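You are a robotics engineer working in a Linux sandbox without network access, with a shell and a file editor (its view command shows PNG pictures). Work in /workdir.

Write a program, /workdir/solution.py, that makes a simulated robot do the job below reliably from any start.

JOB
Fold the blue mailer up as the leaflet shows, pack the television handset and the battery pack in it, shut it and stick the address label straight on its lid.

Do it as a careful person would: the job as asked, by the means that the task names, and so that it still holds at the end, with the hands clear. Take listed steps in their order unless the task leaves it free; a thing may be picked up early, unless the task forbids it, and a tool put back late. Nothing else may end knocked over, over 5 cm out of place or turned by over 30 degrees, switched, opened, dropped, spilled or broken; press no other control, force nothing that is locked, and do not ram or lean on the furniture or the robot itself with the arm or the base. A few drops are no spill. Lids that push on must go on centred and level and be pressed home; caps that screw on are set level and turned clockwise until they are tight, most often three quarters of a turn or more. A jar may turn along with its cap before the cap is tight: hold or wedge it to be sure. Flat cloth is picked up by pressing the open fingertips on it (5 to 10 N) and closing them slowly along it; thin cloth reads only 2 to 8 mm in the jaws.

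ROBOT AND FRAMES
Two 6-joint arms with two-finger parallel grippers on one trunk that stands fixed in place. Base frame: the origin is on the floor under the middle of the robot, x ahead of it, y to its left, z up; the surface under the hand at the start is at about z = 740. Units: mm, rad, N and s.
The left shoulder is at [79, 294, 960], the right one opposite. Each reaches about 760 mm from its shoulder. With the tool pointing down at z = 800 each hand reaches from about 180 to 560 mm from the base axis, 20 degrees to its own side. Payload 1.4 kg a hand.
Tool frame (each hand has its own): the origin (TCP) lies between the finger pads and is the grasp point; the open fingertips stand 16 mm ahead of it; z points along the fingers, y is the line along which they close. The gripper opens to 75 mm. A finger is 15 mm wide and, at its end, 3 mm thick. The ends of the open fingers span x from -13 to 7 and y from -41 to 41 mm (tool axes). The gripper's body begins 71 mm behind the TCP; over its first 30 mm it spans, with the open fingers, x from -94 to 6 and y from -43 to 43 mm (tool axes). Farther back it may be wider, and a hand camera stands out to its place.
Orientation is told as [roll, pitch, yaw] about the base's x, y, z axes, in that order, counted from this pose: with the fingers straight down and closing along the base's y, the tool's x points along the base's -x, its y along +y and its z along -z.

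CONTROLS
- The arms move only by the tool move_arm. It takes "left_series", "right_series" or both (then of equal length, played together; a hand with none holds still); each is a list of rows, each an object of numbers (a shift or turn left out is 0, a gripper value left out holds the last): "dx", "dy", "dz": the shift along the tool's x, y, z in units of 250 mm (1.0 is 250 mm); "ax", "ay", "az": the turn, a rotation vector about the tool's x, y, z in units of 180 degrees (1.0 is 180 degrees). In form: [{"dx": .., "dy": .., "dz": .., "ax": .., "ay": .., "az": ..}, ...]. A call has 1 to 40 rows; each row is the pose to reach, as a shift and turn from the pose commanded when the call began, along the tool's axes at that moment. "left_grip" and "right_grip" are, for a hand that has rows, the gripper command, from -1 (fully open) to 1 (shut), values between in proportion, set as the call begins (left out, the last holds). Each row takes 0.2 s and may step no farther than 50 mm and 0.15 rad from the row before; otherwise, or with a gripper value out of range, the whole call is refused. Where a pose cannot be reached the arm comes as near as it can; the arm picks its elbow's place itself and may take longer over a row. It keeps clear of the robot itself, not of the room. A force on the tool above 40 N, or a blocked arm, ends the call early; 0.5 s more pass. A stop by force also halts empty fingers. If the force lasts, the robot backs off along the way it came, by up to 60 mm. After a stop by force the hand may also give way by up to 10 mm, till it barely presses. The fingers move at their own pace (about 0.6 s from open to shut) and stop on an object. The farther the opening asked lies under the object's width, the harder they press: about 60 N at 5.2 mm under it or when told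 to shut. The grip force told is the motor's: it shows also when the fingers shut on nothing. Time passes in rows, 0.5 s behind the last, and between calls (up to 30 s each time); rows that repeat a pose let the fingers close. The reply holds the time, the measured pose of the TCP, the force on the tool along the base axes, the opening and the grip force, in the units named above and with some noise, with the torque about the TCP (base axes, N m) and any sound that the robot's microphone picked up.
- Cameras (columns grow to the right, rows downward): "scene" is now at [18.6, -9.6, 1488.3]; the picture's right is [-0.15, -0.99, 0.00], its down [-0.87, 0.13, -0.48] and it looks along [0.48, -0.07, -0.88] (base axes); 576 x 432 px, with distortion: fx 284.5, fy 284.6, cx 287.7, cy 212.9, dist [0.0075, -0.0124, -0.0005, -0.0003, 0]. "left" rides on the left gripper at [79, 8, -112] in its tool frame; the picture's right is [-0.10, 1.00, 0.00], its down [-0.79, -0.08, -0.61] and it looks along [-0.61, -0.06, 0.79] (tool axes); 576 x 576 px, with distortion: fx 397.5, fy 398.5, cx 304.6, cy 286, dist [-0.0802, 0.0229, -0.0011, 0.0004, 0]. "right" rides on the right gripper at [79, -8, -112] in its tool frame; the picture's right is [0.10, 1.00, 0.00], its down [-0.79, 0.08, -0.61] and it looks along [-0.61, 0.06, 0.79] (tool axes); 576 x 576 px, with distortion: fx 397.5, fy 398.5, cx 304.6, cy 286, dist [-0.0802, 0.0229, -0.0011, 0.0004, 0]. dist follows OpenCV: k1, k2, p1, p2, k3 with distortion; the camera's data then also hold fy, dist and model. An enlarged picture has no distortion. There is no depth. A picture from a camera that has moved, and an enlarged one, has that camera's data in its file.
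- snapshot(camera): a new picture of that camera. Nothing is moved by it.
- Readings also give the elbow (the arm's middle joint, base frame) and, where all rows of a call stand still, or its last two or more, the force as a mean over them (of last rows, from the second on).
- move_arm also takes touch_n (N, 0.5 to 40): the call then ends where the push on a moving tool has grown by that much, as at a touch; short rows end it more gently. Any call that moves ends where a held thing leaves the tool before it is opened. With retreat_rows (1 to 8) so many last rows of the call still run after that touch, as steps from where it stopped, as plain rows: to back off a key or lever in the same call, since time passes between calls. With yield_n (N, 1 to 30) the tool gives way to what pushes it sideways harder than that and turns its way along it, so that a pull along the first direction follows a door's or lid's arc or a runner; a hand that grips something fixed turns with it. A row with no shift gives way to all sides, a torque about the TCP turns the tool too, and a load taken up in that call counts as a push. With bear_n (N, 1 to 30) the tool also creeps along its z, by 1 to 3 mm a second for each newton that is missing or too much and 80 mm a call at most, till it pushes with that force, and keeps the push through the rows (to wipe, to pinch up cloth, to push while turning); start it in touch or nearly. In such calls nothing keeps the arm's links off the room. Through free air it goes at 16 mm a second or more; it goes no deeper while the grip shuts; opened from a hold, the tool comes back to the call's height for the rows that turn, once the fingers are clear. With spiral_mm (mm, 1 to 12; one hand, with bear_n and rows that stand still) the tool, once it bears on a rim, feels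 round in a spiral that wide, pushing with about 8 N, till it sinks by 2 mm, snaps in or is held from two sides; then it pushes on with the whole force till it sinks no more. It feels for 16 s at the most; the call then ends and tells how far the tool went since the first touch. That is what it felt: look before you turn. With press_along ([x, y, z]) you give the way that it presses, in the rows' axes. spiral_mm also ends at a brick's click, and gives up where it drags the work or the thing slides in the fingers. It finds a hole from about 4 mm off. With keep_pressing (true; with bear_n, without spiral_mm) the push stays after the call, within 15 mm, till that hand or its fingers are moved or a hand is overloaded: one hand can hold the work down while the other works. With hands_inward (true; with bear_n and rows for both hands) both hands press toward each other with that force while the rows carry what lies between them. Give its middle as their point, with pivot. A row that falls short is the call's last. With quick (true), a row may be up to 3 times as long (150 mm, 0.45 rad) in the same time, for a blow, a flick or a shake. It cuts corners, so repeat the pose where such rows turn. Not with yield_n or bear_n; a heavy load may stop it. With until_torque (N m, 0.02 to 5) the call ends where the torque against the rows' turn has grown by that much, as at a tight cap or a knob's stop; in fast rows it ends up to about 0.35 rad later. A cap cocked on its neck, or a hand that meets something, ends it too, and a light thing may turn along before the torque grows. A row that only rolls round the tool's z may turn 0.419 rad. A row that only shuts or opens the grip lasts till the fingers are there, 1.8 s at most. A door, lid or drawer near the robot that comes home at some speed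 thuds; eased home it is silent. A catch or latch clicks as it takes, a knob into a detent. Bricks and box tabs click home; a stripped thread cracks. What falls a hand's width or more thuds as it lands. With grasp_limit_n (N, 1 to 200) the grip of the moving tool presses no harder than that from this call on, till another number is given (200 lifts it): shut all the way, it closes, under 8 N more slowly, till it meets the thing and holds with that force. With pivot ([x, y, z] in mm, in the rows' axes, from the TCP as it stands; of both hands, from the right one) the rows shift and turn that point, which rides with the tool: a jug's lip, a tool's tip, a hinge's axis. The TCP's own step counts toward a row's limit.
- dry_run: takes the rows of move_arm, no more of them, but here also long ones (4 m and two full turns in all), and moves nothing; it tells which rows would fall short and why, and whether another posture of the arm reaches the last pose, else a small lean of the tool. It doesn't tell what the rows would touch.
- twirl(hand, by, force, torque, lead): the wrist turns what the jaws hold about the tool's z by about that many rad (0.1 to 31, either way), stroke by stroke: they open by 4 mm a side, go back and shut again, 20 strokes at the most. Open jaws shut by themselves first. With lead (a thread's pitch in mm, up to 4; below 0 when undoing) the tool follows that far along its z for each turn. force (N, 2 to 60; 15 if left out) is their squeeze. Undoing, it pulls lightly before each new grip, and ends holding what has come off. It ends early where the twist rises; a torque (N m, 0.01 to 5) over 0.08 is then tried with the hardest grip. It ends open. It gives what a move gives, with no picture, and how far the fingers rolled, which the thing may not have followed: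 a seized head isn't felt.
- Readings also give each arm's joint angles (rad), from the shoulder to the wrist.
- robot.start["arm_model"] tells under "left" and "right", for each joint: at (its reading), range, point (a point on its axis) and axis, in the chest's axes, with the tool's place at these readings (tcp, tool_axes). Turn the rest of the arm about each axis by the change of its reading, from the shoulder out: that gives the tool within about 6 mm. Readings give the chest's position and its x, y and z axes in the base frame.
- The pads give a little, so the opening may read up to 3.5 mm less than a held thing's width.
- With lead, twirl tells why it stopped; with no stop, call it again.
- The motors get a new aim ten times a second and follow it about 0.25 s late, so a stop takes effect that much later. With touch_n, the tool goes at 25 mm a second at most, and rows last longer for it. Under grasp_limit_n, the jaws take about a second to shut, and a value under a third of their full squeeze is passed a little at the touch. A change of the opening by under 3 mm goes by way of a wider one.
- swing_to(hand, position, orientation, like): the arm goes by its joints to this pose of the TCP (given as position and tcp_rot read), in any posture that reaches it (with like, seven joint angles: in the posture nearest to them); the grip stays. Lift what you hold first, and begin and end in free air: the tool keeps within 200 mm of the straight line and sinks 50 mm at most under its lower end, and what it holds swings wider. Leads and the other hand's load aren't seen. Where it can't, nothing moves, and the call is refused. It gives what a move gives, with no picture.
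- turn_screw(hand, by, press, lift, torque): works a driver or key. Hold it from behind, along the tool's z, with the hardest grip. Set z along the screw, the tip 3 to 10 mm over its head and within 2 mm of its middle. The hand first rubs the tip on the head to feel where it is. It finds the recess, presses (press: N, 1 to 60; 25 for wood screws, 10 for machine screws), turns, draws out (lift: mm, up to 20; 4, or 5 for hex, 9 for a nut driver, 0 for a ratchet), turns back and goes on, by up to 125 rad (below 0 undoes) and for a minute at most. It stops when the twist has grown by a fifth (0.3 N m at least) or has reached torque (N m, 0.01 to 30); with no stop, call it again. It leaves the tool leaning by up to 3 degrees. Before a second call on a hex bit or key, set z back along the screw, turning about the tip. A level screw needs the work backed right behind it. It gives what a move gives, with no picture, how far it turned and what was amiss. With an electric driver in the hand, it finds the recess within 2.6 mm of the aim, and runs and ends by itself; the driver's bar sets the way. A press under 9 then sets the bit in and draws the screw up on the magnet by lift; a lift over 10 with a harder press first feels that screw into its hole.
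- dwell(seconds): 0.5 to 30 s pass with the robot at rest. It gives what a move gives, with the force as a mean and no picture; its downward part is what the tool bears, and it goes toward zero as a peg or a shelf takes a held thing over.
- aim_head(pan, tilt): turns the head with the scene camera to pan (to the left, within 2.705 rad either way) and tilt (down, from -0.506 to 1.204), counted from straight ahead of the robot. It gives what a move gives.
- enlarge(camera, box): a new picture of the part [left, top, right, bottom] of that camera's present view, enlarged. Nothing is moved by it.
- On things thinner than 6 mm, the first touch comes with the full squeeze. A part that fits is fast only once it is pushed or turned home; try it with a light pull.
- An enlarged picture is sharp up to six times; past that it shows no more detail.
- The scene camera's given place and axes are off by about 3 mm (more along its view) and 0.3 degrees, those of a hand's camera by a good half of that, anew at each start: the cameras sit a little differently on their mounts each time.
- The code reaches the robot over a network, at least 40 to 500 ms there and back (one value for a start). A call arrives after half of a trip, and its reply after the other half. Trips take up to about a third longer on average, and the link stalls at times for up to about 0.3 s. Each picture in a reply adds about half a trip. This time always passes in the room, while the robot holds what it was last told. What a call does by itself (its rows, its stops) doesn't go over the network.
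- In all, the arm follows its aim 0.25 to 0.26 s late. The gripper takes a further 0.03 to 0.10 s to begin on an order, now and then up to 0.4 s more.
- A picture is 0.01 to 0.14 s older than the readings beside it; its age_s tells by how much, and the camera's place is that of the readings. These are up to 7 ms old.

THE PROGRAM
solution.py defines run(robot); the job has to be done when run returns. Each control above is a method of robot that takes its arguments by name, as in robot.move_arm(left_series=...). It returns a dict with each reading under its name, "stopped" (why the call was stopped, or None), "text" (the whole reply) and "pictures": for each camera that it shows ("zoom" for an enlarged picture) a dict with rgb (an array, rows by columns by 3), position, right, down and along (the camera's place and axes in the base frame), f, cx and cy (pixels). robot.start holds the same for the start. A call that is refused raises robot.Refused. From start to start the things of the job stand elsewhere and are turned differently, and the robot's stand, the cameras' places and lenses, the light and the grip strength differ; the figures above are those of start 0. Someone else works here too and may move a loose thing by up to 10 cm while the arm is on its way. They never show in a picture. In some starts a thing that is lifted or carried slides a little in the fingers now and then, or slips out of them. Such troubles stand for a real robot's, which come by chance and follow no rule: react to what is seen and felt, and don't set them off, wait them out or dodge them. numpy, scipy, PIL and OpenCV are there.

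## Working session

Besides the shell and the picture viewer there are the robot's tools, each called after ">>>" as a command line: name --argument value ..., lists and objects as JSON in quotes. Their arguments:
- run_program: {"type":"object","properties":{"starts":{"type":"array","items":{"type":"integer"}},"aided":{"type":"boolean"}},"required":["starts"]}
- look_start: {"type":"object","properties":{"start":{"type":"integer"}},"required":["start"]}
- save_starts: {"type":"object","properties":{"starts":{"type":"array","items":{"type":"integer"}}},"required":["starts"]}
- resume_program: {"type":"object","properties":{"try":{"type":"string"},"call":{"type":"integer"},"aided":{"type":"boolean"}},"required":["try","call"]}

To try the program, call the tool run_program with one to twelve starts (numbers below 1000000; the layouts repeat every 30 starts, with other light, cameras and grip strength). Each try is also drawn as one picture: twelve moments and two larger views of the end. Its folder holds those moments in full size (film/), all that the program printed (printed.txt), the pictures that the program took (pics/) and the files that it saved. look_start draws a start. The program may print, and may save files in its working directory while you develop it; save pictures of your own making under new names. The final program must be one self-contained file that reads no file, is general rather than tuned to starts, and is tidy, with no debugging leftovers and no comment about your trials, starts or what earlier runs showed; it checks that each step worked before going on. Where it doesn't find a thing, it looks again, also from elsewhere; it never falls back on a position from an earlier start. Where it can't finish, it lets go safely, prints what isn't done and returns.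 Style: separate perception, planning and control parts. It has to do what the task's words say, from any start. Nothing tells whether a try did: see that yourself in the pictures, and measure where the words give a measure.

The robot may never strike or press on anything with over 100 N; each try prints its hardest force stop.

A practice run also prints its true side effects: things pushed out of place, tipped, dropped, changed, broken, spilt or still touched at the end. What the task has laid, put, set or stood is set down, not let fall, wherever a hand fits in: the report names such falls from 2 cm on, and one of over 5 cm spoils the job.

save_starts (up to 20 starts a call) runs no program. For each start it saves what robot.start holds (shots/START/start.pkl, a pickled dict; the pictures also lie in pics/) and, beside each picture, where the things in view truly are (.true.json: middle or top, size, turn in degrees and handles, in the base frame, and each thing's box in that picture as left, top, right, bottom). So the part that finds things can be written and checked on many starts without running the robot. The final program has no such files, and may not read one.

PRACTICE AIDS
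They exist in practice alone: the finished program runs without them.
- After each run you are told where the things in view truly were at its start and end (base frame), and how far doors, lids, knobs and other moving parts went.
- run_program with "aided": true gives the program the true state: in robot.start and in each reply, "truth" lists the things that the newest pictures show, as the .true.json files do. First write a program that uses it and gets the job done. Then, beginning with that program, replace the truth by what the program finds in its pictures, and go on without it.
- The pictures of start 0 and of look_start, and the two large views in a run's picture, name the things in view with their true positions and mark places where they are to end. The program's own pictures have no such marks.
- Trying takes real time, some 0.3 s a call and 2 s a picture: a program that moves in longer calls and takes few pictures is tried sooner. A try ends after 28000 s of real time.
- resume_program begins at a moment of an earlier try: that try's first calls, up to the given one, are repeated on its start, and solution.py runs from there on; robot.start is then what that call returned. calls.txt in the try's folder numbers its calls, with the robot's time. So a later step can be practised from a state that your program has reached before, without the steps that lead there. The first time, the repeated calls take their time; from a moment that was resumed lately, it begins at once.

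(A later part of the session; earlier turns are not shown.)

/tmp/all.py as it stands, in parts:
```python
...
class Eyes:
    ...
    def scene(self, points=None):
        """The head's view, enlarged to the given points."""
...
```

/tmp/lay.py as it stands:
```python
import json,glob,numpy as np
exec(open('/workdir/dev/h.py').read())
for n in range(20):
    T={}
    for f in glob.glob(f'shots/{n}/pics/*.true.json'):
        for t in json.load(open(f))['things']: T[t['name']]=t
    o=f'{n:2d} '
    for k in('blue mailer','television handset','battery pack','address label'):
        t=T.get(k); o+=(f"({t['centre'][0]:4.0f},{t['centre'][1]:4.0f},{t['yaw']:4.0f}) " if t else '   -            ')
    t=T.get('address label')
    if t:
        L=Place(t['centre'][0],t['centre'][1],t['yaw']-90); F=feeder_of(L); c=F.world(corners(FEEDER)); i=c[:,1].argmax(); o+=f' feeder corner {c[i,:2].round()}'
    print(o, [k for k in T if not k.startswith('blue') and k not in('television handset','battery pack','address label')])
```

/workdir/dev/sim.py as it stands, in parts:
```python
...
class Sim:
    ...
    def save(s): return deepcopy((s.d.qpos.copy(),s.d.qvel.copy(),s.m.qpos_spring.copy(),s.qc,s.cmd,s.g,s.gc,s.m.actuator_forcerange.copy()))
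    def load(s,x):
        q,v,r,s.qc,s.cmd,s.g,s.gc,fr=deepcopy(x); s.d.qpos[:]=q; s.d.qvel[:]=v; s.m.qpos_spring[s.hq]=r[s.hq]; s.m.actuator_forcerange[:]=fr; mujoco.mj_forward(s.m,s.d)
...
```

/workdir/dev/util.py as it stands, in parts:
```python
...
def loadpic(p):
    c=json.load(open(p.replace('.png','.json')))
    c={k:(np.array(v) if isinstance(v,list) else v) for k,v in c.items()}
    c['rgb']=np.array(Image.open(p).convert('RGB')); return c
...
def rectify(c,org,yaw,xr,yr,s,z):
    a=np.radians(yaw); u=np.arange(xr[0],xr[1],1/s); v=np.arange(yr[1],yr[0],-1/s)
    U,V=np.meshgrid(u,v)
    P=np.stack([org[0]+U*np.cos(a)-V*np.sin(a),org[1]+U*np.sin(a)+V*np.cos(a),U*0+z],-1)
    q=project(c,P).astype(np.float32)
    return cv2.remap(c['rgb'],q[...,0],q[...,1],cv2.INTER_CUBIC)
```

View /workdir/pics/s.png

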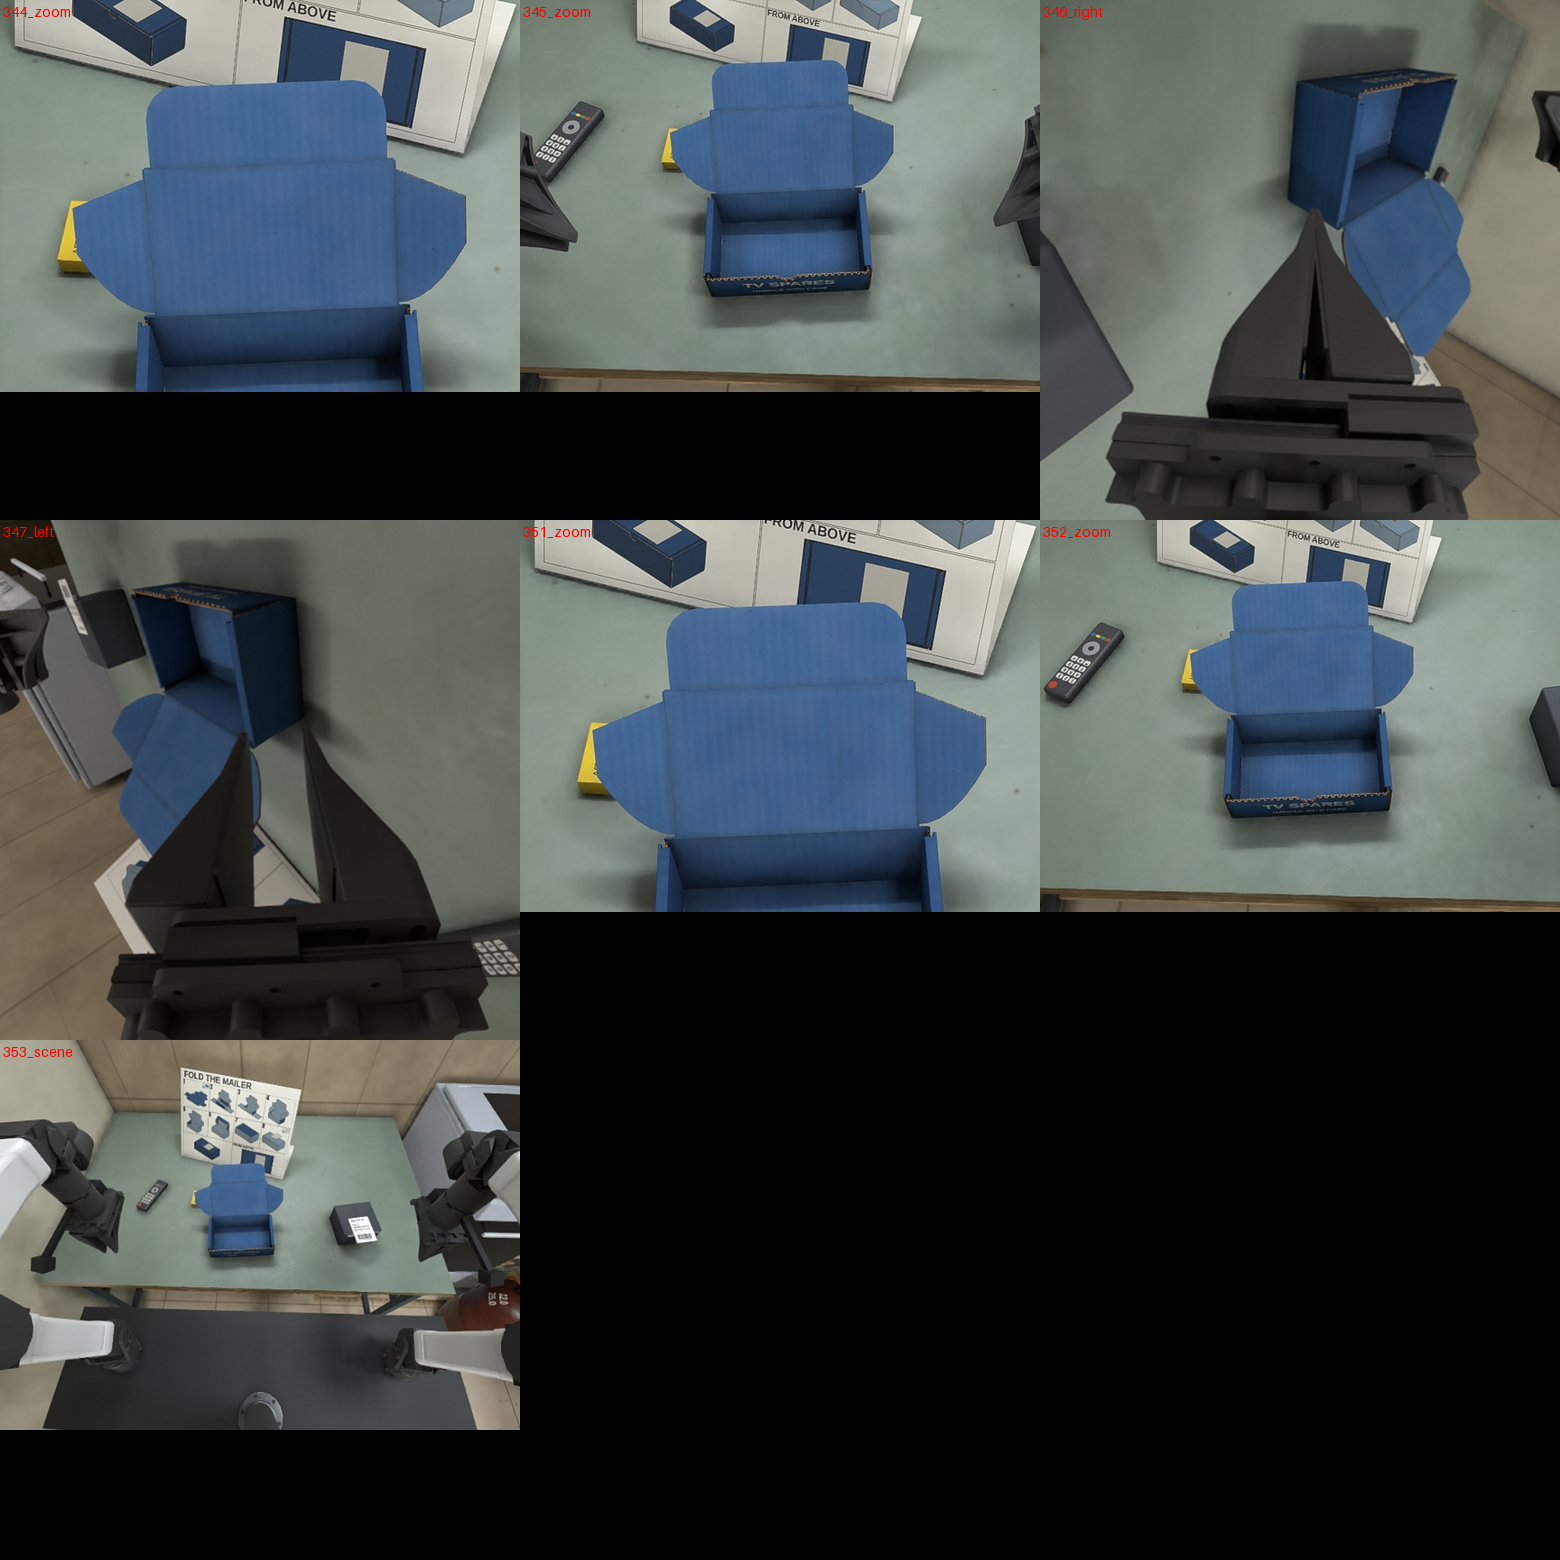

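```bash
cd /workdir && python3 /tmp/lay.py; cat src/b_things.py; python3 - <<'E'
import json,glob
t=json.load(open(glob.glob('/workdir/shots/19/pics/*scene.true.json')[0]))
for x in t['things']:
    if 'blue mailer ' not in x['name']: print(x)
E
cat dev/oracle.py; cat dev/r1.py dev/r2.py
```

```text
 0 ( 384, -11, -67) ( 396, 305,  27) ( 649, 237, 107) ( 371,-361, -59)  feeder corner [ 426. -257.] []
 1 ( 341, -84,-100) ( 296, 227, 150) ( 430, 250,  -5) ( 335,-378,-108)  feeder corner [ 334. -313.] []
 2 ( 455, -18, -78) ( 390, 417,-121) ( 581, 280,  14) ( 475,-355, -59)  feeder corner [ 530. -251.] []
 3 ( 293, -43, -99) ( 328, 278,  74) ( 427, 212, -49) ( 296,-366, -75)  feeder corner [ 378. -281.] []
 4 ( 416,-128, 134) ( 252, 123, -55) ( 431, 110,   4) ( 372,-452, -86)  feeder corner [ 468. -384.] []
 5 ( 468,-110,-124) ( 547, 149,  46) ( 434, 173,  87) ( 402,-470, -95)  feeder corner [ 386. -407.] []
 6 ( 367,  11,-106) ( 347, 368, 106) ( 528, 411,  -6) ( 429,-281,-106)  feeder corner [ 426. -217.] []
 7 ( 387, -64,-100) ( 358, 300, 136) ( 279, 124, 176) ( 358,-464,-115)  feeder corner [ 365. -400.] []
 8 ( 360,   8,-119) ( 320, 468, 167) ( 576, 234,-147) ( 361,-296,-107)  feeder corner [ 359. -232.] []
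 9 ( 277,-177,-111) ( 372, 304,-107) ( 513,  99,  63) ( 348,-474, -86)  feeder corner [ 444. -406.] []
10 ( 383, -67,-113) ( 292, 161, 113) ( 402, 254,  79) ( 412,-429, -83)  feeder corner [ 505. -356.] []
11 ( 263,-158, -75) ( 308, 177,-165) ( 457,  99,  -8) ( 383,-522, -57)  feeder corner [ 434. -416.] []
12 ( 344,   1,-120) ( 392, 389, -19) ( 561, 272, 100) ( 346,-385, -78)  feeder corner [ 432. -304.] []
13 ( 435,   5, -38) ( 407, 414,  82) ( 373, 268, 160) ( 413,-287, -89)  feeder corner [ 513. -224.] ['label feeder']
14 ( 372, -99, -68) ( 350, 249,-118) ( 458, 133,-131) ( 327,-414,-104)  feeder corner [ 321. -350.] ['label feeder']
15 ( 424, -19, -68) ( 454, 353,  38) ( 337, 358, -22) ( 425,-375,-100)  feeder corner [ 415. -311.] []
16 ( 440, -68,  -9) ( 487, 359,  -2) ( 279, 207,-132) ( 357,-322,-121)  feeder corner [ 370. -259.] ['label feeder']
17 ( 448, -77, 113) ( 393, 498, 137) ( 385, 361, -93) ( 388,-365, -69)  feeder corner [ 460. -272.] []
18 ( 432, -78,  38) ( 426, 359, -77) ( 645, 282, 160) ( 480,-360, -54)  feeder corner [ 526. -251.] []
19 ( 344, -33,-100) ( 586, 404, -23) ( 577, 236, 178) ( 426,-299, -80)  feeder corner [ 515. -221.] []


# ======================================================================================
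# Perception: the loose things
# ======================================================================================

Thing = namedtuple("Thing", "name length width bottom top")
HANDSET = Thing("television handset", 136, 42, 0, 17)
BATTERY = Thing("battery pack", 60, 45, 0, 16)
LABEL = Thing("address label", 85, 62, 75, 75)
FEEDER = Thing("label feeder", 122, 122, 0, 75)


def corners(thing, margin=0.0):
    """A thing's corners in its own frame, whose x runs along its length."""
    x, y = thing.length / 2 + margin, thing.width / 2 + margin
    return np.array([(a * x, b * y, z) for z in (thing.top, thing.bottom)
                     for a, b in ((1, 1), (-1, 1), (-1, -1), (1, -1))], float)


def feeder_of(label):
    """The feeder's place from that of the label, whose x points to its free end."""
    return Place(*label.world(-40 * U)[:2], label.yaw)


def ramp(values, zero, one):
    return np.clip((values - zero) / (one - zero), 0, 1)


def outline_layer(picture, thing):
    """For each pixel, from 0 to 1, how far it may belong to the thing."""
    if thing is LABEL:
        return (ramp(picture.light - 2.5 * picture.green, 1.3, 1.55)
                * ramp(np.abs(picture.blue), 0.55, 0.35))
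    foreign = [ramp(picture.green, -0.04, -0.11), ramp(picture.light, 0.6, 0.35),
               ramp(picture.blue, -0.25, -0.6)]
    return np.max(foreign, 0) * ramp(picture.blue, 0.45, 0.25)


def looks_like(picture, thing, place):
    """Whether the print and the surroundings at a place are those of the thing."""
    def share(mask, margin=-3.0, shift=0.0):
        face = place.world(corners(thing, margin)[:4] + shift * U)
        total, area = cover(mask.astype(np.float32), picture.project(face))
        return total / max(area, 1)

    if thing is BATTERY:
        return share((picture.green > 0.3) & (picture.blue < -0.6)) > 0.5
    if thing is HANDSET:
        red = (picture.green < -0.3) & (picture.blue < -0.3)
        keys = picture.light > 1.2 * cv2.blur(picture.light, (15, 15))
        return 0.002 < share(red) < 0.1 and share(keys) > 0.03
    dark = (picture.light < 0.8) & (picture.blue < 0.5)
    return 0.02 < share(picture.light < 1.15) < 0.5 and share(dark, 20) - share(dark) / 3 > 0.3


def cover(layer, polygon):
    """The sum of a layer over a convex polygon, and the polygon's area."""
    low = np.clip(np.floor(polygon.min(0)).astype(int) - 1, 0, None)
    patch = layer[low[1]:max(int(polygon[:, 1].max()) + 3, 0),
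                  low[0]:max(int(polygon[:, 0].max()) + 3, 0)]
    if patch.size == 0:
        return 0.0, 0.0
    fine = np.zeros(np.array(patch.shape) * 4, np.uint8)
    hull = cv2.convexHull(np.round(((polygon - low) * 4 + 1.5) * 16).astype(np.int32))
    cv2.fillConvexPoly(fine, hull, 255, shift=4)
    mask = cv2.resize(fine, patch.shape[::-1], interpolation=cv2.INTER_AREA) / 255
    return (mask * patch).sum(), mask.sum()


def climb(score, start, steps, rounds=5):
    """Maximise a score by trying steps along each unknown, halving them round by round."""
    best, value = np.array(start, float), score(start)
    for size in 0.5 ** np.arange(rounds):
        for _ in range(8):
            before = value
            for move in np.vstack([steps, -steps]) * size:
                trial = score(best + move)
                if trial > value:
                    best, value = best + move, trial
            if value == before:
                break
    return best, value


def find_thing(picture, thing, near=None):
    """Where a thing lies (its yaw is that of its length, up to a half turn), or None."""
    layer = outline_layer(picture, thing)
    scale = picture.focal[0] / np.linalg.norm(picture.position - vec(400, 0, TABLE))
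    layer = np.maximum(layer, _small_holes(layer, (50 * scale) ** 2))

    def score(p):
        total, area = cover(layer, picture.project(Place(*p).world(corners(thing))))
        return total - area / 2

    for guess in _candidates(picture, thing, layer, near):
        place = Place(*climb(score, guess, np.diag([4.0, 4.0, 4.0]))[0])
        outline = picture.project(place.world(corners(thing)))
        total, area = cover(layer, outline)
        wide_total, wide_area = cover(layer, picture.project(place.world(corners(thing, 10))))
        whole = (outline > 0).all() and (outline < picture.size).all() and total > 0.82 * area
        alone = wide_total - total < 0.4 * (wide_area - area)
        if DEV.get("v"): print("   cand", thing.name, guess, whole, round(total / max(area, 1), 2), round((wide_total - total) / max(wide_area - area, 1), 2), looks_like(picture, thing, place))  # DEV
        if whole and alone and looks_like(picture, thing, place):
            return replace(place, yaw=180 + wrap(place.yaw, 180))
    return None


def _small_holes(layer, largest):
    labels, _ = ndimage.label(layer < 0.5)
    holes = (np.bincount(labels.ravel()) < largest)[labels] & (labels > 0)
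    return cv2.dilate(holes.astype(np.float32), np.ones((3, 3)))


def _candidates(picture, thing, layer, near):
    """The few places where a patch of about the thing's shape stands out best."""
    cell, radius = 4.0, 24
    view = TopView(picture, thing.top, cell)
    layer = np.nan_to_num(picture.sample(layer, picture.project(view.points)), nan=0.6)
    layer = np.pad(layer, radius, constant_values=0.6)
    grid = np.stack(np.mgrid[-radius:radius + 1, -radius:radius + 1], -1) * cell
    yaws, scores = np.arange(0, 180, 10.0), []
    for yaw in yaws:
        beyond = (np.abs(grid @ turn(UP, yaw)[:2, :2]) - corners(thing)[0, :2]).max(-1)
        inner, ring = beyond < 0, (beyond > 8) & (beyond < 24)
        template = (inner / inner.sum() - ring / ring.sum()).astype(np.float32)
        scores.append(cv2.matchTemplate(layer, template, cv2.TM_CCORR))
    best, turns = np.max(scores, 0), yaws[np.argmax(scores, 0)]
    if near:
        best[np.linalg.norm(view.points - near.origin, axis=-1) > 170] = 0
    best[view.points[..., 0] > (620 if thing is LABEL else 780)] = 0
    for _ in range(6):
        index = np.unravel_index(best.argmax(), best.shape)
        if best[index] < 0.45:
            return
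        yield vec(*view.points[index][:2], turns[index])
        best[np.linalg.norm(view.points - view.points[index], axis=-1) < 50] = 0
{'name': 'blue mailer', 'centre': [344.0, -33.0, 741.0], 'size': [196.0, 108.0, 3.0], 'yaw': -100.0, 'tilt': 0, 'foot_top_z': [740.0, 743.0], 'box': [265, 222, 340, 270]}
{'name': 'television handset', 'centre': [586.0, 404.0, 749.0], 'size': [136.0, 42.0, 18.0], 'yaw': -23.0, 'tilt': 0, 'foot_top_z': [740.0, 758.0], 'box': [151, 154, 181, 190]}
{'name': 'battery pack', 'centre': [577.0, 236.0, 748.0], 'size': [60.0, 45.0, 16.0], 'yaw': 178.0, 'tilt': 0, 'foot_top_z': [740.0, 756.0]}
{'name': 'address label', 'centre': [426.0, -299.0, 815.0], 'size': [62.0, 85.0, 0.0], 'yaw': -80.0, 'tilt': 0, 'foot_top_z': [814.0, 816.0], 'box': [385, 195, 418, 225]}
ORA=[]
def oracle(j,side,way,other,d,span=(-42,96),step=6.):
    """margin (mm) by which `way` may be moved along d before the robot refuses"""
    hs,hb=j.hands[side],j.hands[-side]; xs=np.arange(*span,step)
    wa=[hs.way.toward(way.moved(d*xs[0]),t) for t in(.3,.6)]+[way.moved(d*x,way.force) for x in xs]
    wb=[hb.way.toward(other,t) for t in(.3,.6)]+[other]
    ra=None
    while ra is None and len(wa)>4:
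        try: ra=hs.plan(wa)
        except Setback: wa=wa[:-3]
    try: rb=hb.plan(wb)
    except Setback: return -99,'reach'
    if ra is None: return -99,'reach'
    rb+=rb[-1:]*(len(ra)-3)
    text=j.body.robot.dry_run(**{hs.name+'_series':hs.series(ra),hb.name+'_series':hb.series(rb)})['text']
    Q=lambda h,rs:np.array([h.arm.solve(r.tcp,r.axes,r.goal)[0] for r in rs])
    ORA.append((side,Q(hs,ra),Q(hb,rb[2:3])[0],text)); pickle.dump(ORA,open('ora.pkl','wb'))
    m=re.findall(r'(left|right) hand would fall short: row ([\d, ]+)\(row (\d+): ([^;]*); short by ([\d.]+) mm',text)
    if not m: return round(xs[len(ra)-3]),'free'
    rows=[int(x) for x in m[0][1].replace(',',' ').split()]; first=len(ra)
    if first not in rows: return round(xs[len(ra)-3]),'free*'
    while first-1 in rows: first-=1
    return (round(xs[first-3]-step/2) if first>2 else -99),m[0][0][0]+m[0][3][-9:]
@guarded
def run(robot):
    take_truth(robot.start); j=Job(robot)
    j.park(gaps={1:OPEN,-1:OPEN}); j.find_blank(); log('found',j.mailer.place,true_place())
    j.eyes.scene(np.array([(x,y,740.) for x in(190,720) for y in(-600,600)]))
    j.eyes.hand(LEFT); j.eyes.hand(RIGHT)
    j.calibrate(first_stations(j.mailer.place)); log('placed',j.mailer.place,true_place())
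    p=j.mailer.place; m=Mailer(Place(max(p.x,330),max(p.y,-40),-90),{})
    j.calibrate(working_stations(m)); log('placed',j.mailer.place,true_place())
    j.go({s:[Way(vec(200,-420*s,985),TOOL_DOWN)] for s in SIDES},{1:0,-1:0},step=45); j.eyes.scene(); j.eyes.hand(LEFT); j.eyes.hand(RIGHT)
    c=j.eyes.calibration; pickle.dump((c.values,c.places,[(i,k,r,tuple(s)[1:],vars(s.place),w) for i,k,r,s,w in c.sightings],DEV['truth']),open('cal.pkl','wb'))
@guarded
def run(robot):
    DEV['quiet']=('scene','hand','park','checkpoint','lift_off','bear','watch','calibrate','reach')
    j=restore(robot,'043','back')
    j.shift_to(WORK_PLACE); watch(j,'shift')
    j.fold_front_wall()
    if watch(j,'front')['front']<70: return
    for s in (LEFT,RIGHT): j.fold_ears(s,('front','back')); shot(j)
    A=watch(j,'ears')
    if min(A[w+' ear',s] for w in('front','back') for s in SIDES)<70: return
    DEV['hook']=lambda tag: shot(j,tag,(RIGHT,LEFT))
    j.roll_side_wall(LEFT); watch(j,'sideL')
```

```bash
cd /workdir && cat src/b_perception.py; cat dev/util.py
```

```text
# ======================================================================================
# Perception: pictures, the flat blank and the calibration of the hands against it
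# ======================================================================================

CARD_TINT = 0.75            # log(blue / red) of the card, over that of the table


class Picture:
    """A picture with its camera's lens and place, and its colours measured against the table's."""

    def __init__(self, data):
        self.rgb = cv2.GaussianBlur(data["rgb"].astype(np.float32), (0, 0), 0.7)
        self.position = vec(*data["position"])
        self.axes = Rotation.from_matrix(
            np.column_stack([data["right"], data["down"], data["along"]])).as_matrix()
        self.focal = vec(data["f"], data.get("fy", data["f"]))
        self.centre = vec(data["cx"], data["cy"])
        self.distortion = data.get("dist", np.zeros(5))
        self.size = vec(*self.rgb.shape[1::-1])
        self.reading = None
        red, green, blue = np.log(self.rgb + 6).transpose(2, 0, 1)
        layers = np.dstack([blue - red, 2 * green - red - blue, self.rgb.sum(2)])
        table = self._table_colour(layers)
        self.blue = (layers[..., 0] - table[0]) / CARD_TINT
        self.green = layers[..., 1] - table[1]
        self.light = layers[..., 2] / table[2]

    def _table_colour(self, layers):
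        """The colour that the greener of the plain pixels on the table top have."""
        x, y = np.mgrid[270:640:4.0, -560:460:4.0]
        seen = self.sample(layers, self.project(np.stack([x, y, x * 0 + TABLE], -1))).reshape(-1, 3)
        plain = seen[(np.abs(seen[:, 0]) < 0.3) & (seen[:, 2] > 150) & (seen[:, 1] > 0.05)]
        if len(plain) < 30:
            return vec(0, 0.14, np.percentile(layers[..., 2], 80))
        return np.median(plain[plain[:, 1] >= np.percentile(plain[:, 1], 25)], 0)

    def moved(self, change):
        """The same picture with its camera shifted and turned (mm, rad)."""
        other = copy(self)
        other.position = self.position + change[:3]
        other.axes = rotation(change[3:]) @ self.axes
        return other

    def project(self, points):
        local = (points - self.position) @ self.axes
        flat = np.clip(local[..., :2] / np.maximum(local[..., 2:], 1), -1.3, 1.3)
        k1, k2, p1, p2, k3 = self.distortion
        x, y = flat[..., 0], flat[..., 1]
        r2 = x * x + y * y
        gain = 1 + r2 * (k1 + r2 * (k2 + r2 * k3))
        bent = np.stack([x * gain + 2 * p1 * x * y + p2 * (r2 + 2 * x * x),
                         y * gain + 2 * p2 * x * y + p1 * (r2 + 2 * y * y)], -1)
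        return bent * self.focal + self.centre

    def sample(self, layer, pixels):
        """A layer's values at pixels; not a number outside the picture."""
        pixels = pixels.astype(np.float32)
        return cv2.remap(layer, pixels[..., 0], pixels[..., 1], cv2.INTER_LINEAR,
                         borderMode=cv2.BORDER_CONSTANT, borderValue=np.nan)


class TopView:
    """A picture laid out on a level plane: rows run along x and columns along y."""

    def __init__(self, picture, height, cell, low=(100, -680), high=(860, 680)):
        self.low, self.cell = vec(*low), cell
        x, y = np.meshgrid(np.arange(low[0], high[0], cell), np.arange(low[1], high[1], cell),
                           indexing="ij")
        self.points = np.stack([x, y, np.full(x.shape, TABLE + height)], -1)
        pixels = picture.project(self.points)
        self.blue, self.green, self.light = (
            picture.sample(layer, pixels) for layer in (picture.blue, picture.green, picture.light))
        self.card = self.blue > 0.5
        self.table = (np.abs(self.blue) < 0.2) & (self.green > -0.08) & (self.light > 0.5)


def blank_mask(yaw, cell, radius):
    """The flat blank turned by a yaw, on a square grid round the middle of its base."""
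    mask = np.zeros((2 * radius + 1,) * 2, np.uint8)
    for panel in PANELS.values():
        corners = (panel.outline @ turn(UP, yaw).T)[:, 1::-1] / cell + radius
        cv2.fillPoly(mask, [np.round(corners * 16).astype(np.int32)], 1, shift=4)
    return mask


def match_blank(picture, near=None):
    """A coarse place of the flat blank, anywhere or near a given one; None if there is none."""
    cell, radius = 5.0, 62
    view = TopView(picture, CARD, cell)
    evidence = np.pad(view.card.astype(np.float32) - view.table, radius)
    allowed = np.ones(view.card.shape, bool)
    yaws = np.arange(-180, 180, 3.0)
    if near:
        allowed = np.linalg.norm(view.points - near.origin, axis=-1) < 70
        yaws = near.yaw + np.arange(-12, 13, 3.0)
    best, place = 0.0, None
    for yaw in yaws:
        mask = blank_mask(yaw, cell, radius).astype(np.float32)
        template = 3 * mask - 2 * cv2.dilate(mask, np.ones((7, 7)))
        score = cv2.matchTemplate(evidence, template, cv2.TM_CCORR) * allowed / mask.sum()
        if score.max() > best:
            best, place = score.max(), Place(*view.points.reshape(-1, 3)[score.argmax(), :2], yaw)
    return place if best > (0.15 if near else 0.6) else None


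def _rim():
    """Points along the flat blank's outer edge, and the directions away from the card."""
    mask = cv2.morphologyEx(blank_mask(0, 1.0, 300), cv2.MORPH_CLOSE, np.ones((7, 7)))
    points, normals = [], []
    for panel in PANELS.values():
        for a, b in zip(panel.outline, np.roll(panel.outline, -1, 0)):
            count = int(np.linalg.norm(b - a) / 6)
            normal = np.cross(unit(b - a), UP)
            for point in (a + (b - a) * (i + 0.5) / count for i in range(count)):
                u, v = (point + 5 * normal)[:2].round().astype(int) + 300
                at_tab = abs(point[0]) > 224 and 15 < abs(point[1]) < 41
                at_notch = abs(point[0]) < 12 and point[1] < 0
                if not (mask[u, v] or at_tab or at_notch):
                    points.append(point)
                    normals.append(normal)
    return np.array(points), np.array(normals)


RIM_POINTS, RIM_NORMALS = _rim()


def find_rim(picture, place, reach):
    """Where the picture steps from card to table, across the rim and within `reach` px of it."""
    points = place.world(RIM_POINTS)
    pixels = picture.project(points)
    normals = unit(picture.project(place.world(RIM_POINTS + RIM_NORMALS)) - pixels + 1e-9)
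    steps = np.arange(-reach - 4, reach + 4.1, 0.5)
    lines = pixels[:, None] + steps[:, None] * normals[:, None]
    blue, light = picture.sample(picture.blue, lines), picture.sample(picture.light, lines)
    valid = (blue[:, :-16] > 0.6) & (blue[:, 16:] < 0.35) & (light[:, 16:] > 0.55)
    fall = np.where(valid, blue[:, 6:-10] - blue[:, 10:-6], 0)
    found = fall.max(1) > 0.2
    near_peak = np.abs(np.arange(fall.shape[1]) - fall.argmax(1)[:, None]) <= 3
    weights = (np.maximum(fall, 0) * near_peak)[found]
    shifts = weights @ steps[8:-8] / weights.sum(1)
    return points[found], pixels[found] + shifts[:, None] * normals[found], normals[found]


def fit_blank(picture, place):
    """The place of the flat blank, refined from a coarse one; None if it does not fit."""
    for reach in (14, 7, 3):
        points, targets, normals = find_rim(picture, place, reach)
        if len(points) < 60:
            return None
        local = place.local(points)
        fit = least_squares(
            lambda p: ((picture.project(Place(*p).world(local)) - targets) * normals).sum(1),
            vec(place.x, place.y, place.yaw), loss="soft_l1", f_scale=1.0)
        place = Place(*fit.x)
    return place


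Sighting = namedtuple("Sighting", "place position axes spread")


def sight_blank(picture, guess):
    """The camera's pose against the flat blank, as if that lay exactly at the guess."""
    coarse = match_blank(picture, guess)
    if coarse is None:
        return None
    twist = np.radians(guess.yaw - coarse.yaw) * UP
    change = np.r_[guess.world(coarse.local(picture.position)) - picture.position, twist]
    scale = vec(1, 1, 1, 0.004, 0.004, 0.004)

    def misfit(trial):
        off = ((picture.moved(trial).project(points) - targets) * normals).sum(1)
        return np.r_[off, trial / scale / 40]

    for reach in (30, 18, 10, 5, 3):
        points, targets, normals = find_rim(picture.moved(change), guess, reach)
        if len(points) < 30:
            return None
        fit = least_squares(misfit, change, loss="soft_l1" if reach > 10 else "cauchy",
                            f_scale=max(0.7, reach / 8), x_scale=scale)
        change = fit.x
    if np.median(np.abs(fit.fun)) > 0.8:
        return None
    seen = picture.moved(change)
    return Sighting(guess, seen.position, seen.axes, 2 * np.linalg.inv(fit.jac.T @ fit.jac))


class Calibration:
    """How far the joints and the cameras' mounts are off, from sightings of the flat blank."""
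    SCENE = 0
    MOUNT = {SCENE: slice(0, 6), RIGHT: slice(6, 12), LEFT: slice(12, 18)}
    JOINTS = {RIGHT: slice(18, 24), LEFT: slice(24, 30)}
    PRIOR = np.r_[2.5, 2.5, 4, [0.004] * 3, [1.2, 1.2, 1.8, 0.002, 0.002, 0.002] * 2,
                  [0.015, 0.015, 0.015, 0.06, 0.06, 0.06] * 2]
    NOISE = {SCENE: vec(0.3, 0.3, 0.3, 3e-4, 3e-4, 3e-4),
             RIGHT: vec(1, 1, 1, 0.005, 0.005, 0.005), LEFT: vec(1, 1, 1, 0.005, 0.005, 0.005)}

    def __init__(self, hands, pictures):
        self.hands = hands
        self.mounts = {}
        for side, hand in hands.items():
            picture = Picture(pictures[hand.name])
            self.mounts[side] = (hand.read_axes.T @ (picture.position - hand.read_tcp),
                                 hand.read_axes.T @ picture.axes)
        self.values = np.zeros(30)
        self.places = []
        self.sightings = []

    def reading(self, camera, picture):
        """What the robot says of a camera's pose: the pose itself, or its arm's joints."""
        if camera == self.SCENE:
            return picture.position, picture.axes
        (shift, mount), hand = self.mounts[camera], self.hands[camera]
        axes = picture.axes @ mount.T
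        return hand.arm.solve(picture.position - axes @ shift, axes, hand.joints)[0]

    def pose(self, camera, reading, values):
        if camera == self.SCENE:
            position, axes = reading
        else:
            tcp, tool_axes = self.hands[camera].arm.pose(reading + values[self.JOINTS[camera]])
            shift, mount = self.mounts[camera]
            position, axes = tcp + tool_axes @ shift, tool_axes @ mount
        error = values[self.MOUNT[camera]]
        return position + axes @ error[:3], axes @ rotation(error[3:])

    def picture(self, camera, data):
        """A picture with its camera's pose corrected."""
        picture = Picture(data)
        picture.reading = self.reading(camera, picture)
        picture.position, picture.axes = self.pose(camera, picture.reading, self.values)
        return picture

    def learn(self, place, pictures):
        """Take in pictures of the blank lying near one place; tell how many each camera gave."""
        counts = dict.fromkeys(self.MOUNT, 0)
        for camera, picture in pictures:
            sighting = sight_blank(picture, place)
            if sighting:
                spread = sighting.spread + np.diag(self.NOISE[camera] ** 2)
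                whiten = np.linalg.inv(np.linalg.cholesky(spread))
                self.sightings.append((len(self.places), camera, picture.reading, sighting, whiten))
                counts[camera] += 1
        self.places.append(vec(place.x, place.y, place.yaw))
        fit = least_squares(self._misfit, np.r_[self.values, np.ravel(self.places)],
                            loss="soft_l1", f_scale=2.0,
                            x_scale=np.r_[self.PRIOR, np.ones(3 * len(self.places))])
        self.values, self.places = fit.x[:30], list(fit.x[30:].reshape(-1, 3))
        for side, hand in self.hands.items():
            hand.recalibrate(self.values[self.JOINTS[side]])
        log("calibration", counts, np.degrees(self.values[18:]), self.values[:18] / self.PRIOR[:18], "rms", np.sqrt((fit.fun[:-30 - 3 * len(self.places)].reshape(-1, 6) ** 2).mean(1)), self.places)  # DEV
        return counts

    def _misfit(self, unknowns):
        values, places, rows = unknowns[:30], unknowns[30:].reshape(-1, 3), []
        for index, camera, reading, seen, whiten in self.sightings:
            place = Place(*places[index])
            position, axes = self.pose(camera, reading, values)
            back = seen.place.axes @ place.axes.T
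            rows.append(whiten @ np.r_[seen.place.world(place.local(position)) - seen.position,
                                       rotvec(back @ axes @ seen.axes.T)])
        return np.r_[np.ravel(rows), values / self.PRIOR, np.ravel(places - self.places) / 30]
import json,numpy as np,cv2
from PIL import Image
def loadpic(p):
    c=json.load(open(p.replace('.png','.json')))
    c={k:(np.array(v) if isinstance(v,list) else v) for k,v in c.items()}
    c['rgb']=np.array(Image.open(p).convert('RGB')); return c
def project(c,P):
    P=np.asarray(P,float)-c['position']
    z=P@c['along']; x=P@c['right']/z; y=P@c['down']/z
    if 'dist' in c:
        k1,k2,p1,p2,k3=c['dist']; r2=x*x+y*y; g=1+k1*r2+k2*r2*r2+k3*r2**3
        x,y=x*g+2*p1*x*y+p2*(r2+2*x*x),y*g+p1*(r2+2*y*y)+2*p2*x*y
    return np.stack([c['f']*x+c['cx'],c.get('fy',c['f'])*y+c['cy']],-1)
def rectify(c,org,yaw,xr,yr,s,z):
    a=np.radians(yaw); u=np.arange(xr[0],xr[1],1/s); v=np.arange(yr[1],yr[0],-1/s)
    U,V=np.meshgrid(u,v)
    P=np.stack([org[0]+U*np.cos(a)-V*np.sin(a),org[1]+U*np.sin(a)+V*np.cos(a),U*0+z],-1)
    q=project(c,P).astype(np.float32)
    return cv2.remap(c['rgb'],q[...,0],q[...,1],cv2.INTER_CUBIC)
```

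```bash
cd /workdir && ls shots/8/pics; python3 - <<'E'
import glob,sys,numpy as np,cv2
sys.path.insert(0,'dev'); from util import *
ims=[]
for n in (0,2,6,8,12,13,17,18,19,16):
    c=loadpic(glob.glob(f'shots/{n}/pics/*scene.png')[0])
    im=rectify(c,(0,0),-90,(-760,100),(100,860),.42,740).copy()
    for y in(300,400,500,600,700): cv2.line(im,(int((760-y)*.42),0),(int((760-y)*.42),12),(255,0,0),1); cv2.putText(im,str(y),(int((760-y)*.42)-10,24),0,.33,(255,0,0))
    for x in(300,400,500,600,700): cv2.putText(im,'-'+str(x),(0,int((860-x)*.42)+3),0,.33,(255,0,0))
    cv2.putText(im,str(n),(330,20),0,.6,(255,255,0),2); ims.append(im)
Image.fromarray(np.vstack([np.hstack(ims[:5]),np.hstack(ims[5:])])).save('pics/s.png')
E
```

```text
000_left.json
000_left.png
000_left.true.json
000_right.json
000_right.png
000_right.true.json
000_scene.json
000_scene.png
000_scene.true.json
```

View /workdir/pics/s.png

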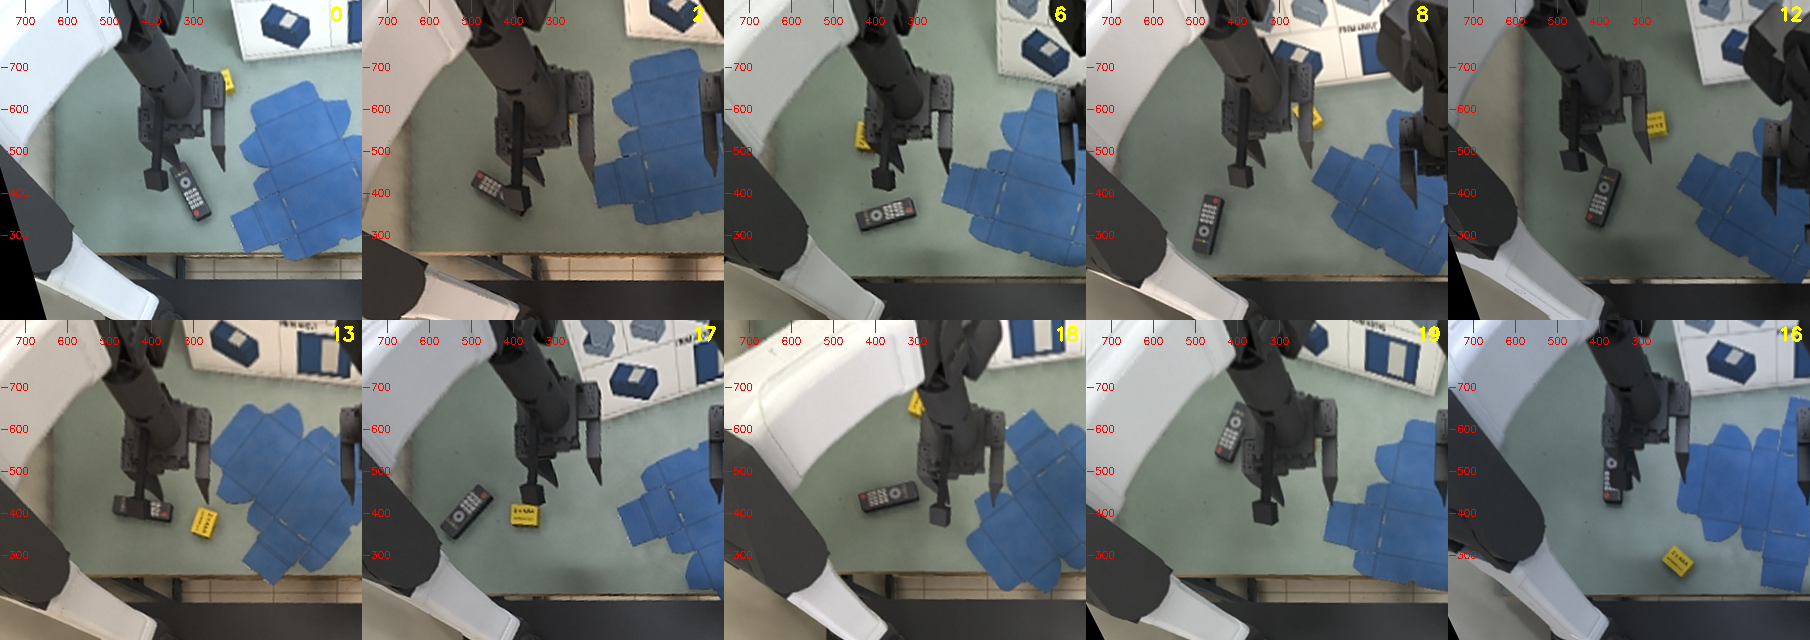

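```bash
cd /workdir && python3 - <<'E'
import pickle
D=pickle.load(open('runs/073_start19/data.pkl','rb'))
for k,v in D[-1][2].items():
    if any(w in k for w in('lid','flap','front wall','back wall','right outer','right inner')) or 'mailer ' not in k: print({a:b for a,b in v.items() if a not in('box','n')})
E
tail -25 runs/073_start19/printed.txt | cut -c1-250; cat /tmp/t7.py; cat dev/clear.py | head -60
```

```text
{'name': 'blue mailer', 'centre': [414.0, 72.0, 741.0], 'size': [196.0, 108.0, 3.0], 'yaw': -85.0, 'tilt': 0, 'foot_top_z': [740.0, 743.0]}
{'name': 'television handset', 'centre': [586.0, 404.0, 749.0], 'size': [136.0, 42.0, 18.0], 'yaw': -23.0, 'tilt': 0, 'foot_top_z': [740.0, 758.0]}
{'name': 'battery pack', 'centre': [577.0, 236.0, 748.0], 'size': [60.0, 45.0, 16.0], 'yaw': 178.0, 'tilt': 0, 'foot_top_z': [740.0, 756.0]}
{'name': 'address label', 'centre': [426.0, -299.0, 815.0], 'size': [62.0, 85.0, 0.0], 'yaw': -80.0, 'tilt': 0, 'foot_top_z': [814.0, 816.0]}
{'name': 'blue mailer right outer wall', 'centre': [422.0, -26.0, 772.0], 'moves': 'turns', 'axis': [-1.0, -0.08, 0.0], 'pivot': [422.0, -26.0, 741.0], 'now': 89.5, 'shut_open': [90.0, 0.0]}
{'name': 'blue mailer front wall', 'centre': [357.0, 67.0, 772.0], 'moves': 'turns', 'axis': [-0.08, 1.0, 0.0], 'pivot': [360.0, 68.0, 741.0], 'now': 84.3, 'shut_open': [90.0, 0.0]}
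{'name': 'blue mailer right inner wall', 'centre': [421.0, -19.0, 773.0], 'handles': [[421.0, -19.0, 751.0]], 'moves': 'turns', 'axis': [-1.0, -0.08, 0.0], 'pivot': [421.0, -20.0, 803.0], 'now': 95.4, 'shut_open': [90.0, 0.0]}
{'name': 'blue mailer back wall', 'centre': [471.0, 77.0, 772.0], 'moves': 'turns', 'axis': [0.08, -1.0, 0.0], 'pivot': [468.0, 76.0, 741.0], 'now': 84.0, 'shut_open': [90.0, 0.0]}
{'name': 'label feeder', 'centre': [465.0, -292.0, 777.0], 'size': [120.0, 118.0, 75.0], 'yaw': -80.0, 'tilt': 0, 'foot_top_z': [740.0, 815.0]}
{'name': 'blue mailer right lid wing', 'centre': [513.0, -28.0, 846.0], 'handles': [[516.0, -47.0, 860.0]], 'moves': 'turns', 'axis': [-0.7, -0.06, -0.71], 'pivot': [517.0, -7.0, 838.0], 'now': 24.6, 'shut_open': [90.0, 0.0]}
{'name': 'blue mailer left lid wing', 'centre': [502.0, 189.0, 839.0], 'handles': [[508.0, 211.0, 847.0]], 'moves': 'turns', 'axis': [0.7, 0.06, 0.71], 'pivot': [503.0, 166.0, 838.0], 'now': -1.1, 'shut_open': [90.0, 0.0]}
{'name': 'blue mailer lid', 'centre': [512.0, 80.0, 839.0], 'moves': 'turns', 'axis': [0.08, -1.0, 0.0], 'pivot': [474.0, 77.0, 802.0], 'now': -38.7, 'shut_open': [90.0, 0.0]}
{'name': 'blue mailer tuck flap', 'centre': [619.0, 75.0, 855.0], 'handles': [[636.0, 76.0, 863.0]], 'moves': 'turns', 'axis': [0.02, -1.0, 0.0], 'pivot': [595.0, 75.0, 843.0], 'now': 0.1, 'shut_open': [90.0, 0.0]}
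ck walls 292
exec(open('/workdir/dev/h.py').read())
DEV['quiet']+=('lift_off','insist','pry','roll','lock','withdraw','twist','nudge','fold','<lambda>','f1')
A={'back':83,'front':83,'lid':-36,('wing',RIGHT):24}
for s in SIDES: A['back ear',s]=A['front ear',s]=89
Hand.push=lambda s: 5*(s.side*np.array([0,1.,0]))
PL=[(415,70,-90),(405,80,-86),(425,60,-94)]
for side in SIDES:
    def f1(j):
        j.withdraw()
        try: j.roll_side_wall(side)
        except Setback as e:
            if 'click' not in str(e): raise
        j.withdraw()
    scan(f'roll {side}',A,f1,PL)
def f1(j):
    h=holding(j.mailer,RIGHT); j.withdraw(); j.reach({RIGHT:h.moved(UP*14)}); j.bear({RIGHT:h}); j.twist_ear(LEFT,'front',0)
scan('ear',A,f1,PL)
"""clearances of a hand pose in my model (design aid)"""
def pose_sim(sim,place,angles):
    sim.d.qpos[sim.hq]=np.radians([angles.get(k,0) for k in sim.keys]); a=sim.m.joint('box').qposadr[0]
    sim.d.qpos[a:a+3]=place.origin/1000; sim.d.qpos[a+3:a+7]=np.roll(Rotation.from_matrix(place.axes).as_quat(),1)
def put(sim,side,way,gap=0,q0=None):
    h=HAND_NAME[side]; A=sim.arms[h]; q,e=A.solve(way.tcp,way.axes,A.home if q0 is None else q0)
    if e>1:
        q=A.home
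        H=Way(*A.pose(q),at=np.zeros(3))
        for s_ in(.25,.5,.75,1): w=H.toward(way,s_); q,e=A.solve(w.tcp,w.axes,q)
    sim.d.qpos[sim.jq[h]]=q
    for f in(1,-1): sim.d.qpos[sim.m.joint(f'{h}f{f}').qposadr[0]]=gap/2000
    return q,e,np.degrees(np.minimum(q-A.low,A.high-q))
def gaps_of(sim,side,skip=(),other=True,lim=40):
    m,d=sim.m,sim.d; mujoco.mj_kinematics(m,d); h=HAND_NAME[side]; out={}
    if not hasattr(sim,'gn'): sim.gn=[m.geom(i).name for i in range(m.ngeom)]
    for i,a in enumerate(sim.gn):
        if not a.startswith(h) or 'link1' in a: continue
        for k,b in enumerate(sim.gn):
            if b.startswith(h) or ('tab' in b and b!='table') or 'link1' in b or (not other and b.startswith(('left','right'))): continue
            pa=a.split('_')[1]
            if any(pa.replace('+','').replace('-','') in s[0].split(',') and b.startswith(s[1]) for s in skip): continue
            if b!='table' and np.linalg.norm(d.geom_xpos[i]-d.geom_xpos[k])>m.geom_rbound[i]+m.geom_rbound[k]+lim/1000: continue
            x=mujoco.mj_geomDistance(m,d,i,k,lim/1000,None)*1000
            if x<lim-.1: key=(pa.replace('+','').replace('-',''),b); out[key]=min(out.get(key,99),x)
    return out
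def report(sim,side,way,gap=0,skip=(),n=5,tag='',other=True):
    q,e,mar=put(sim,side,way,gap); g=gaps_of(sim,side,skip,other)
    print(tag,HAND_NAME[side][0],'REACH %.0f'%e if e>1 else '','jm%d=%.0f'%(mar.argmin()+1,mar.min()),' '.join(f'{a}>{b}:{x:.0f}' for (a,b),x in sorted(g.items(),key=lambda t:t[1])[:n]))
def search(sim,side,fway,grid,gap=0,skip=(),n=5,other=False,soft={'f0':8,'f1':5,'f2':2}):
    import itertools; res=[]
    for p in itertools.product(*grid):
        q,e,mar=put(sim,side,fway(*p),gap)
        if e>1 or mar.min()<6: continue
        g={k:x+soft.get(k[0],0) for k,x in gaps_of(sim,side,skip,other).items()}; k=min(g,key=g.get) if g else None
        res.append((round(g[k]) if g else 40,p,k,round(mar.min())))
    res.sort(key=lambda r:-r[0]); print('  ',len(res),'ok;',' | '.join(f'{p} {c} {k and k[0]+">"+k[1]} jm{jm}' for c,p,k,jm in res[:n])); return res
def sweep(sim,P,states,skipL=(),skipR=(),gapL=0,gapR=0,tag=''):
    """states: list of (label, angles, leftway, rightway) -> worst margins, following the joints continuously"""
    q={LEFT:None,RIGHT:None}; worst={}
    def note(k,x,lab):
        if x<worst.get(k,(1e9,))[0]: worst[k]=(x,lab)
    for lab,A,wl,wr in states:
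        pose_sim(sim,P,A); bl={}
        for s,w,gp in((LEFT,wl,gapL),(RIGHT,wr,gapR)):
            if w is None: put(sim,s,Job.parking(s)); continue
            arm=sim.arms[HAND_NAME[s]]; q[s],e,_=put(sim,s,w,gp,q[s]); n=HAND_NAME[s][0].upper()
            c=q[s]+arm.jacobian(q[s],w.at)[:3].T@w.force/STIFFNESS; mar=np.degrees(np.minimum(c-arm.low,arm.high-c))
            note(n+'j',mar.min()-e,f'{lab}:j{mar.argmin()+1}'); note(n+'T',trunk_gap(*arm.pose(c)),lab); bl[s]=balls(arm,c)
        if len(bl)==2: x,k=arms_gap(bl[LEFT],bl[RIGHT]); note('AA',x,f'{lab}:{k}')
        for s,w,sk in((LEFT,wl,skipL),(RIGHT,wr,skipR)):
            if w is None: continue
            for k,x in gaps_of(sim,s,sk).items():
                if x!=0: note(HAND_NAME[s][0].upper()+'c',x,f'{lab}:{k[0]}>{k[1]}')
    print(tag,' '.join(f'{k}={x:.0f}({lab})' for k,(x,lab) in sorted(worst.items()) if x<40))
    return worst
```

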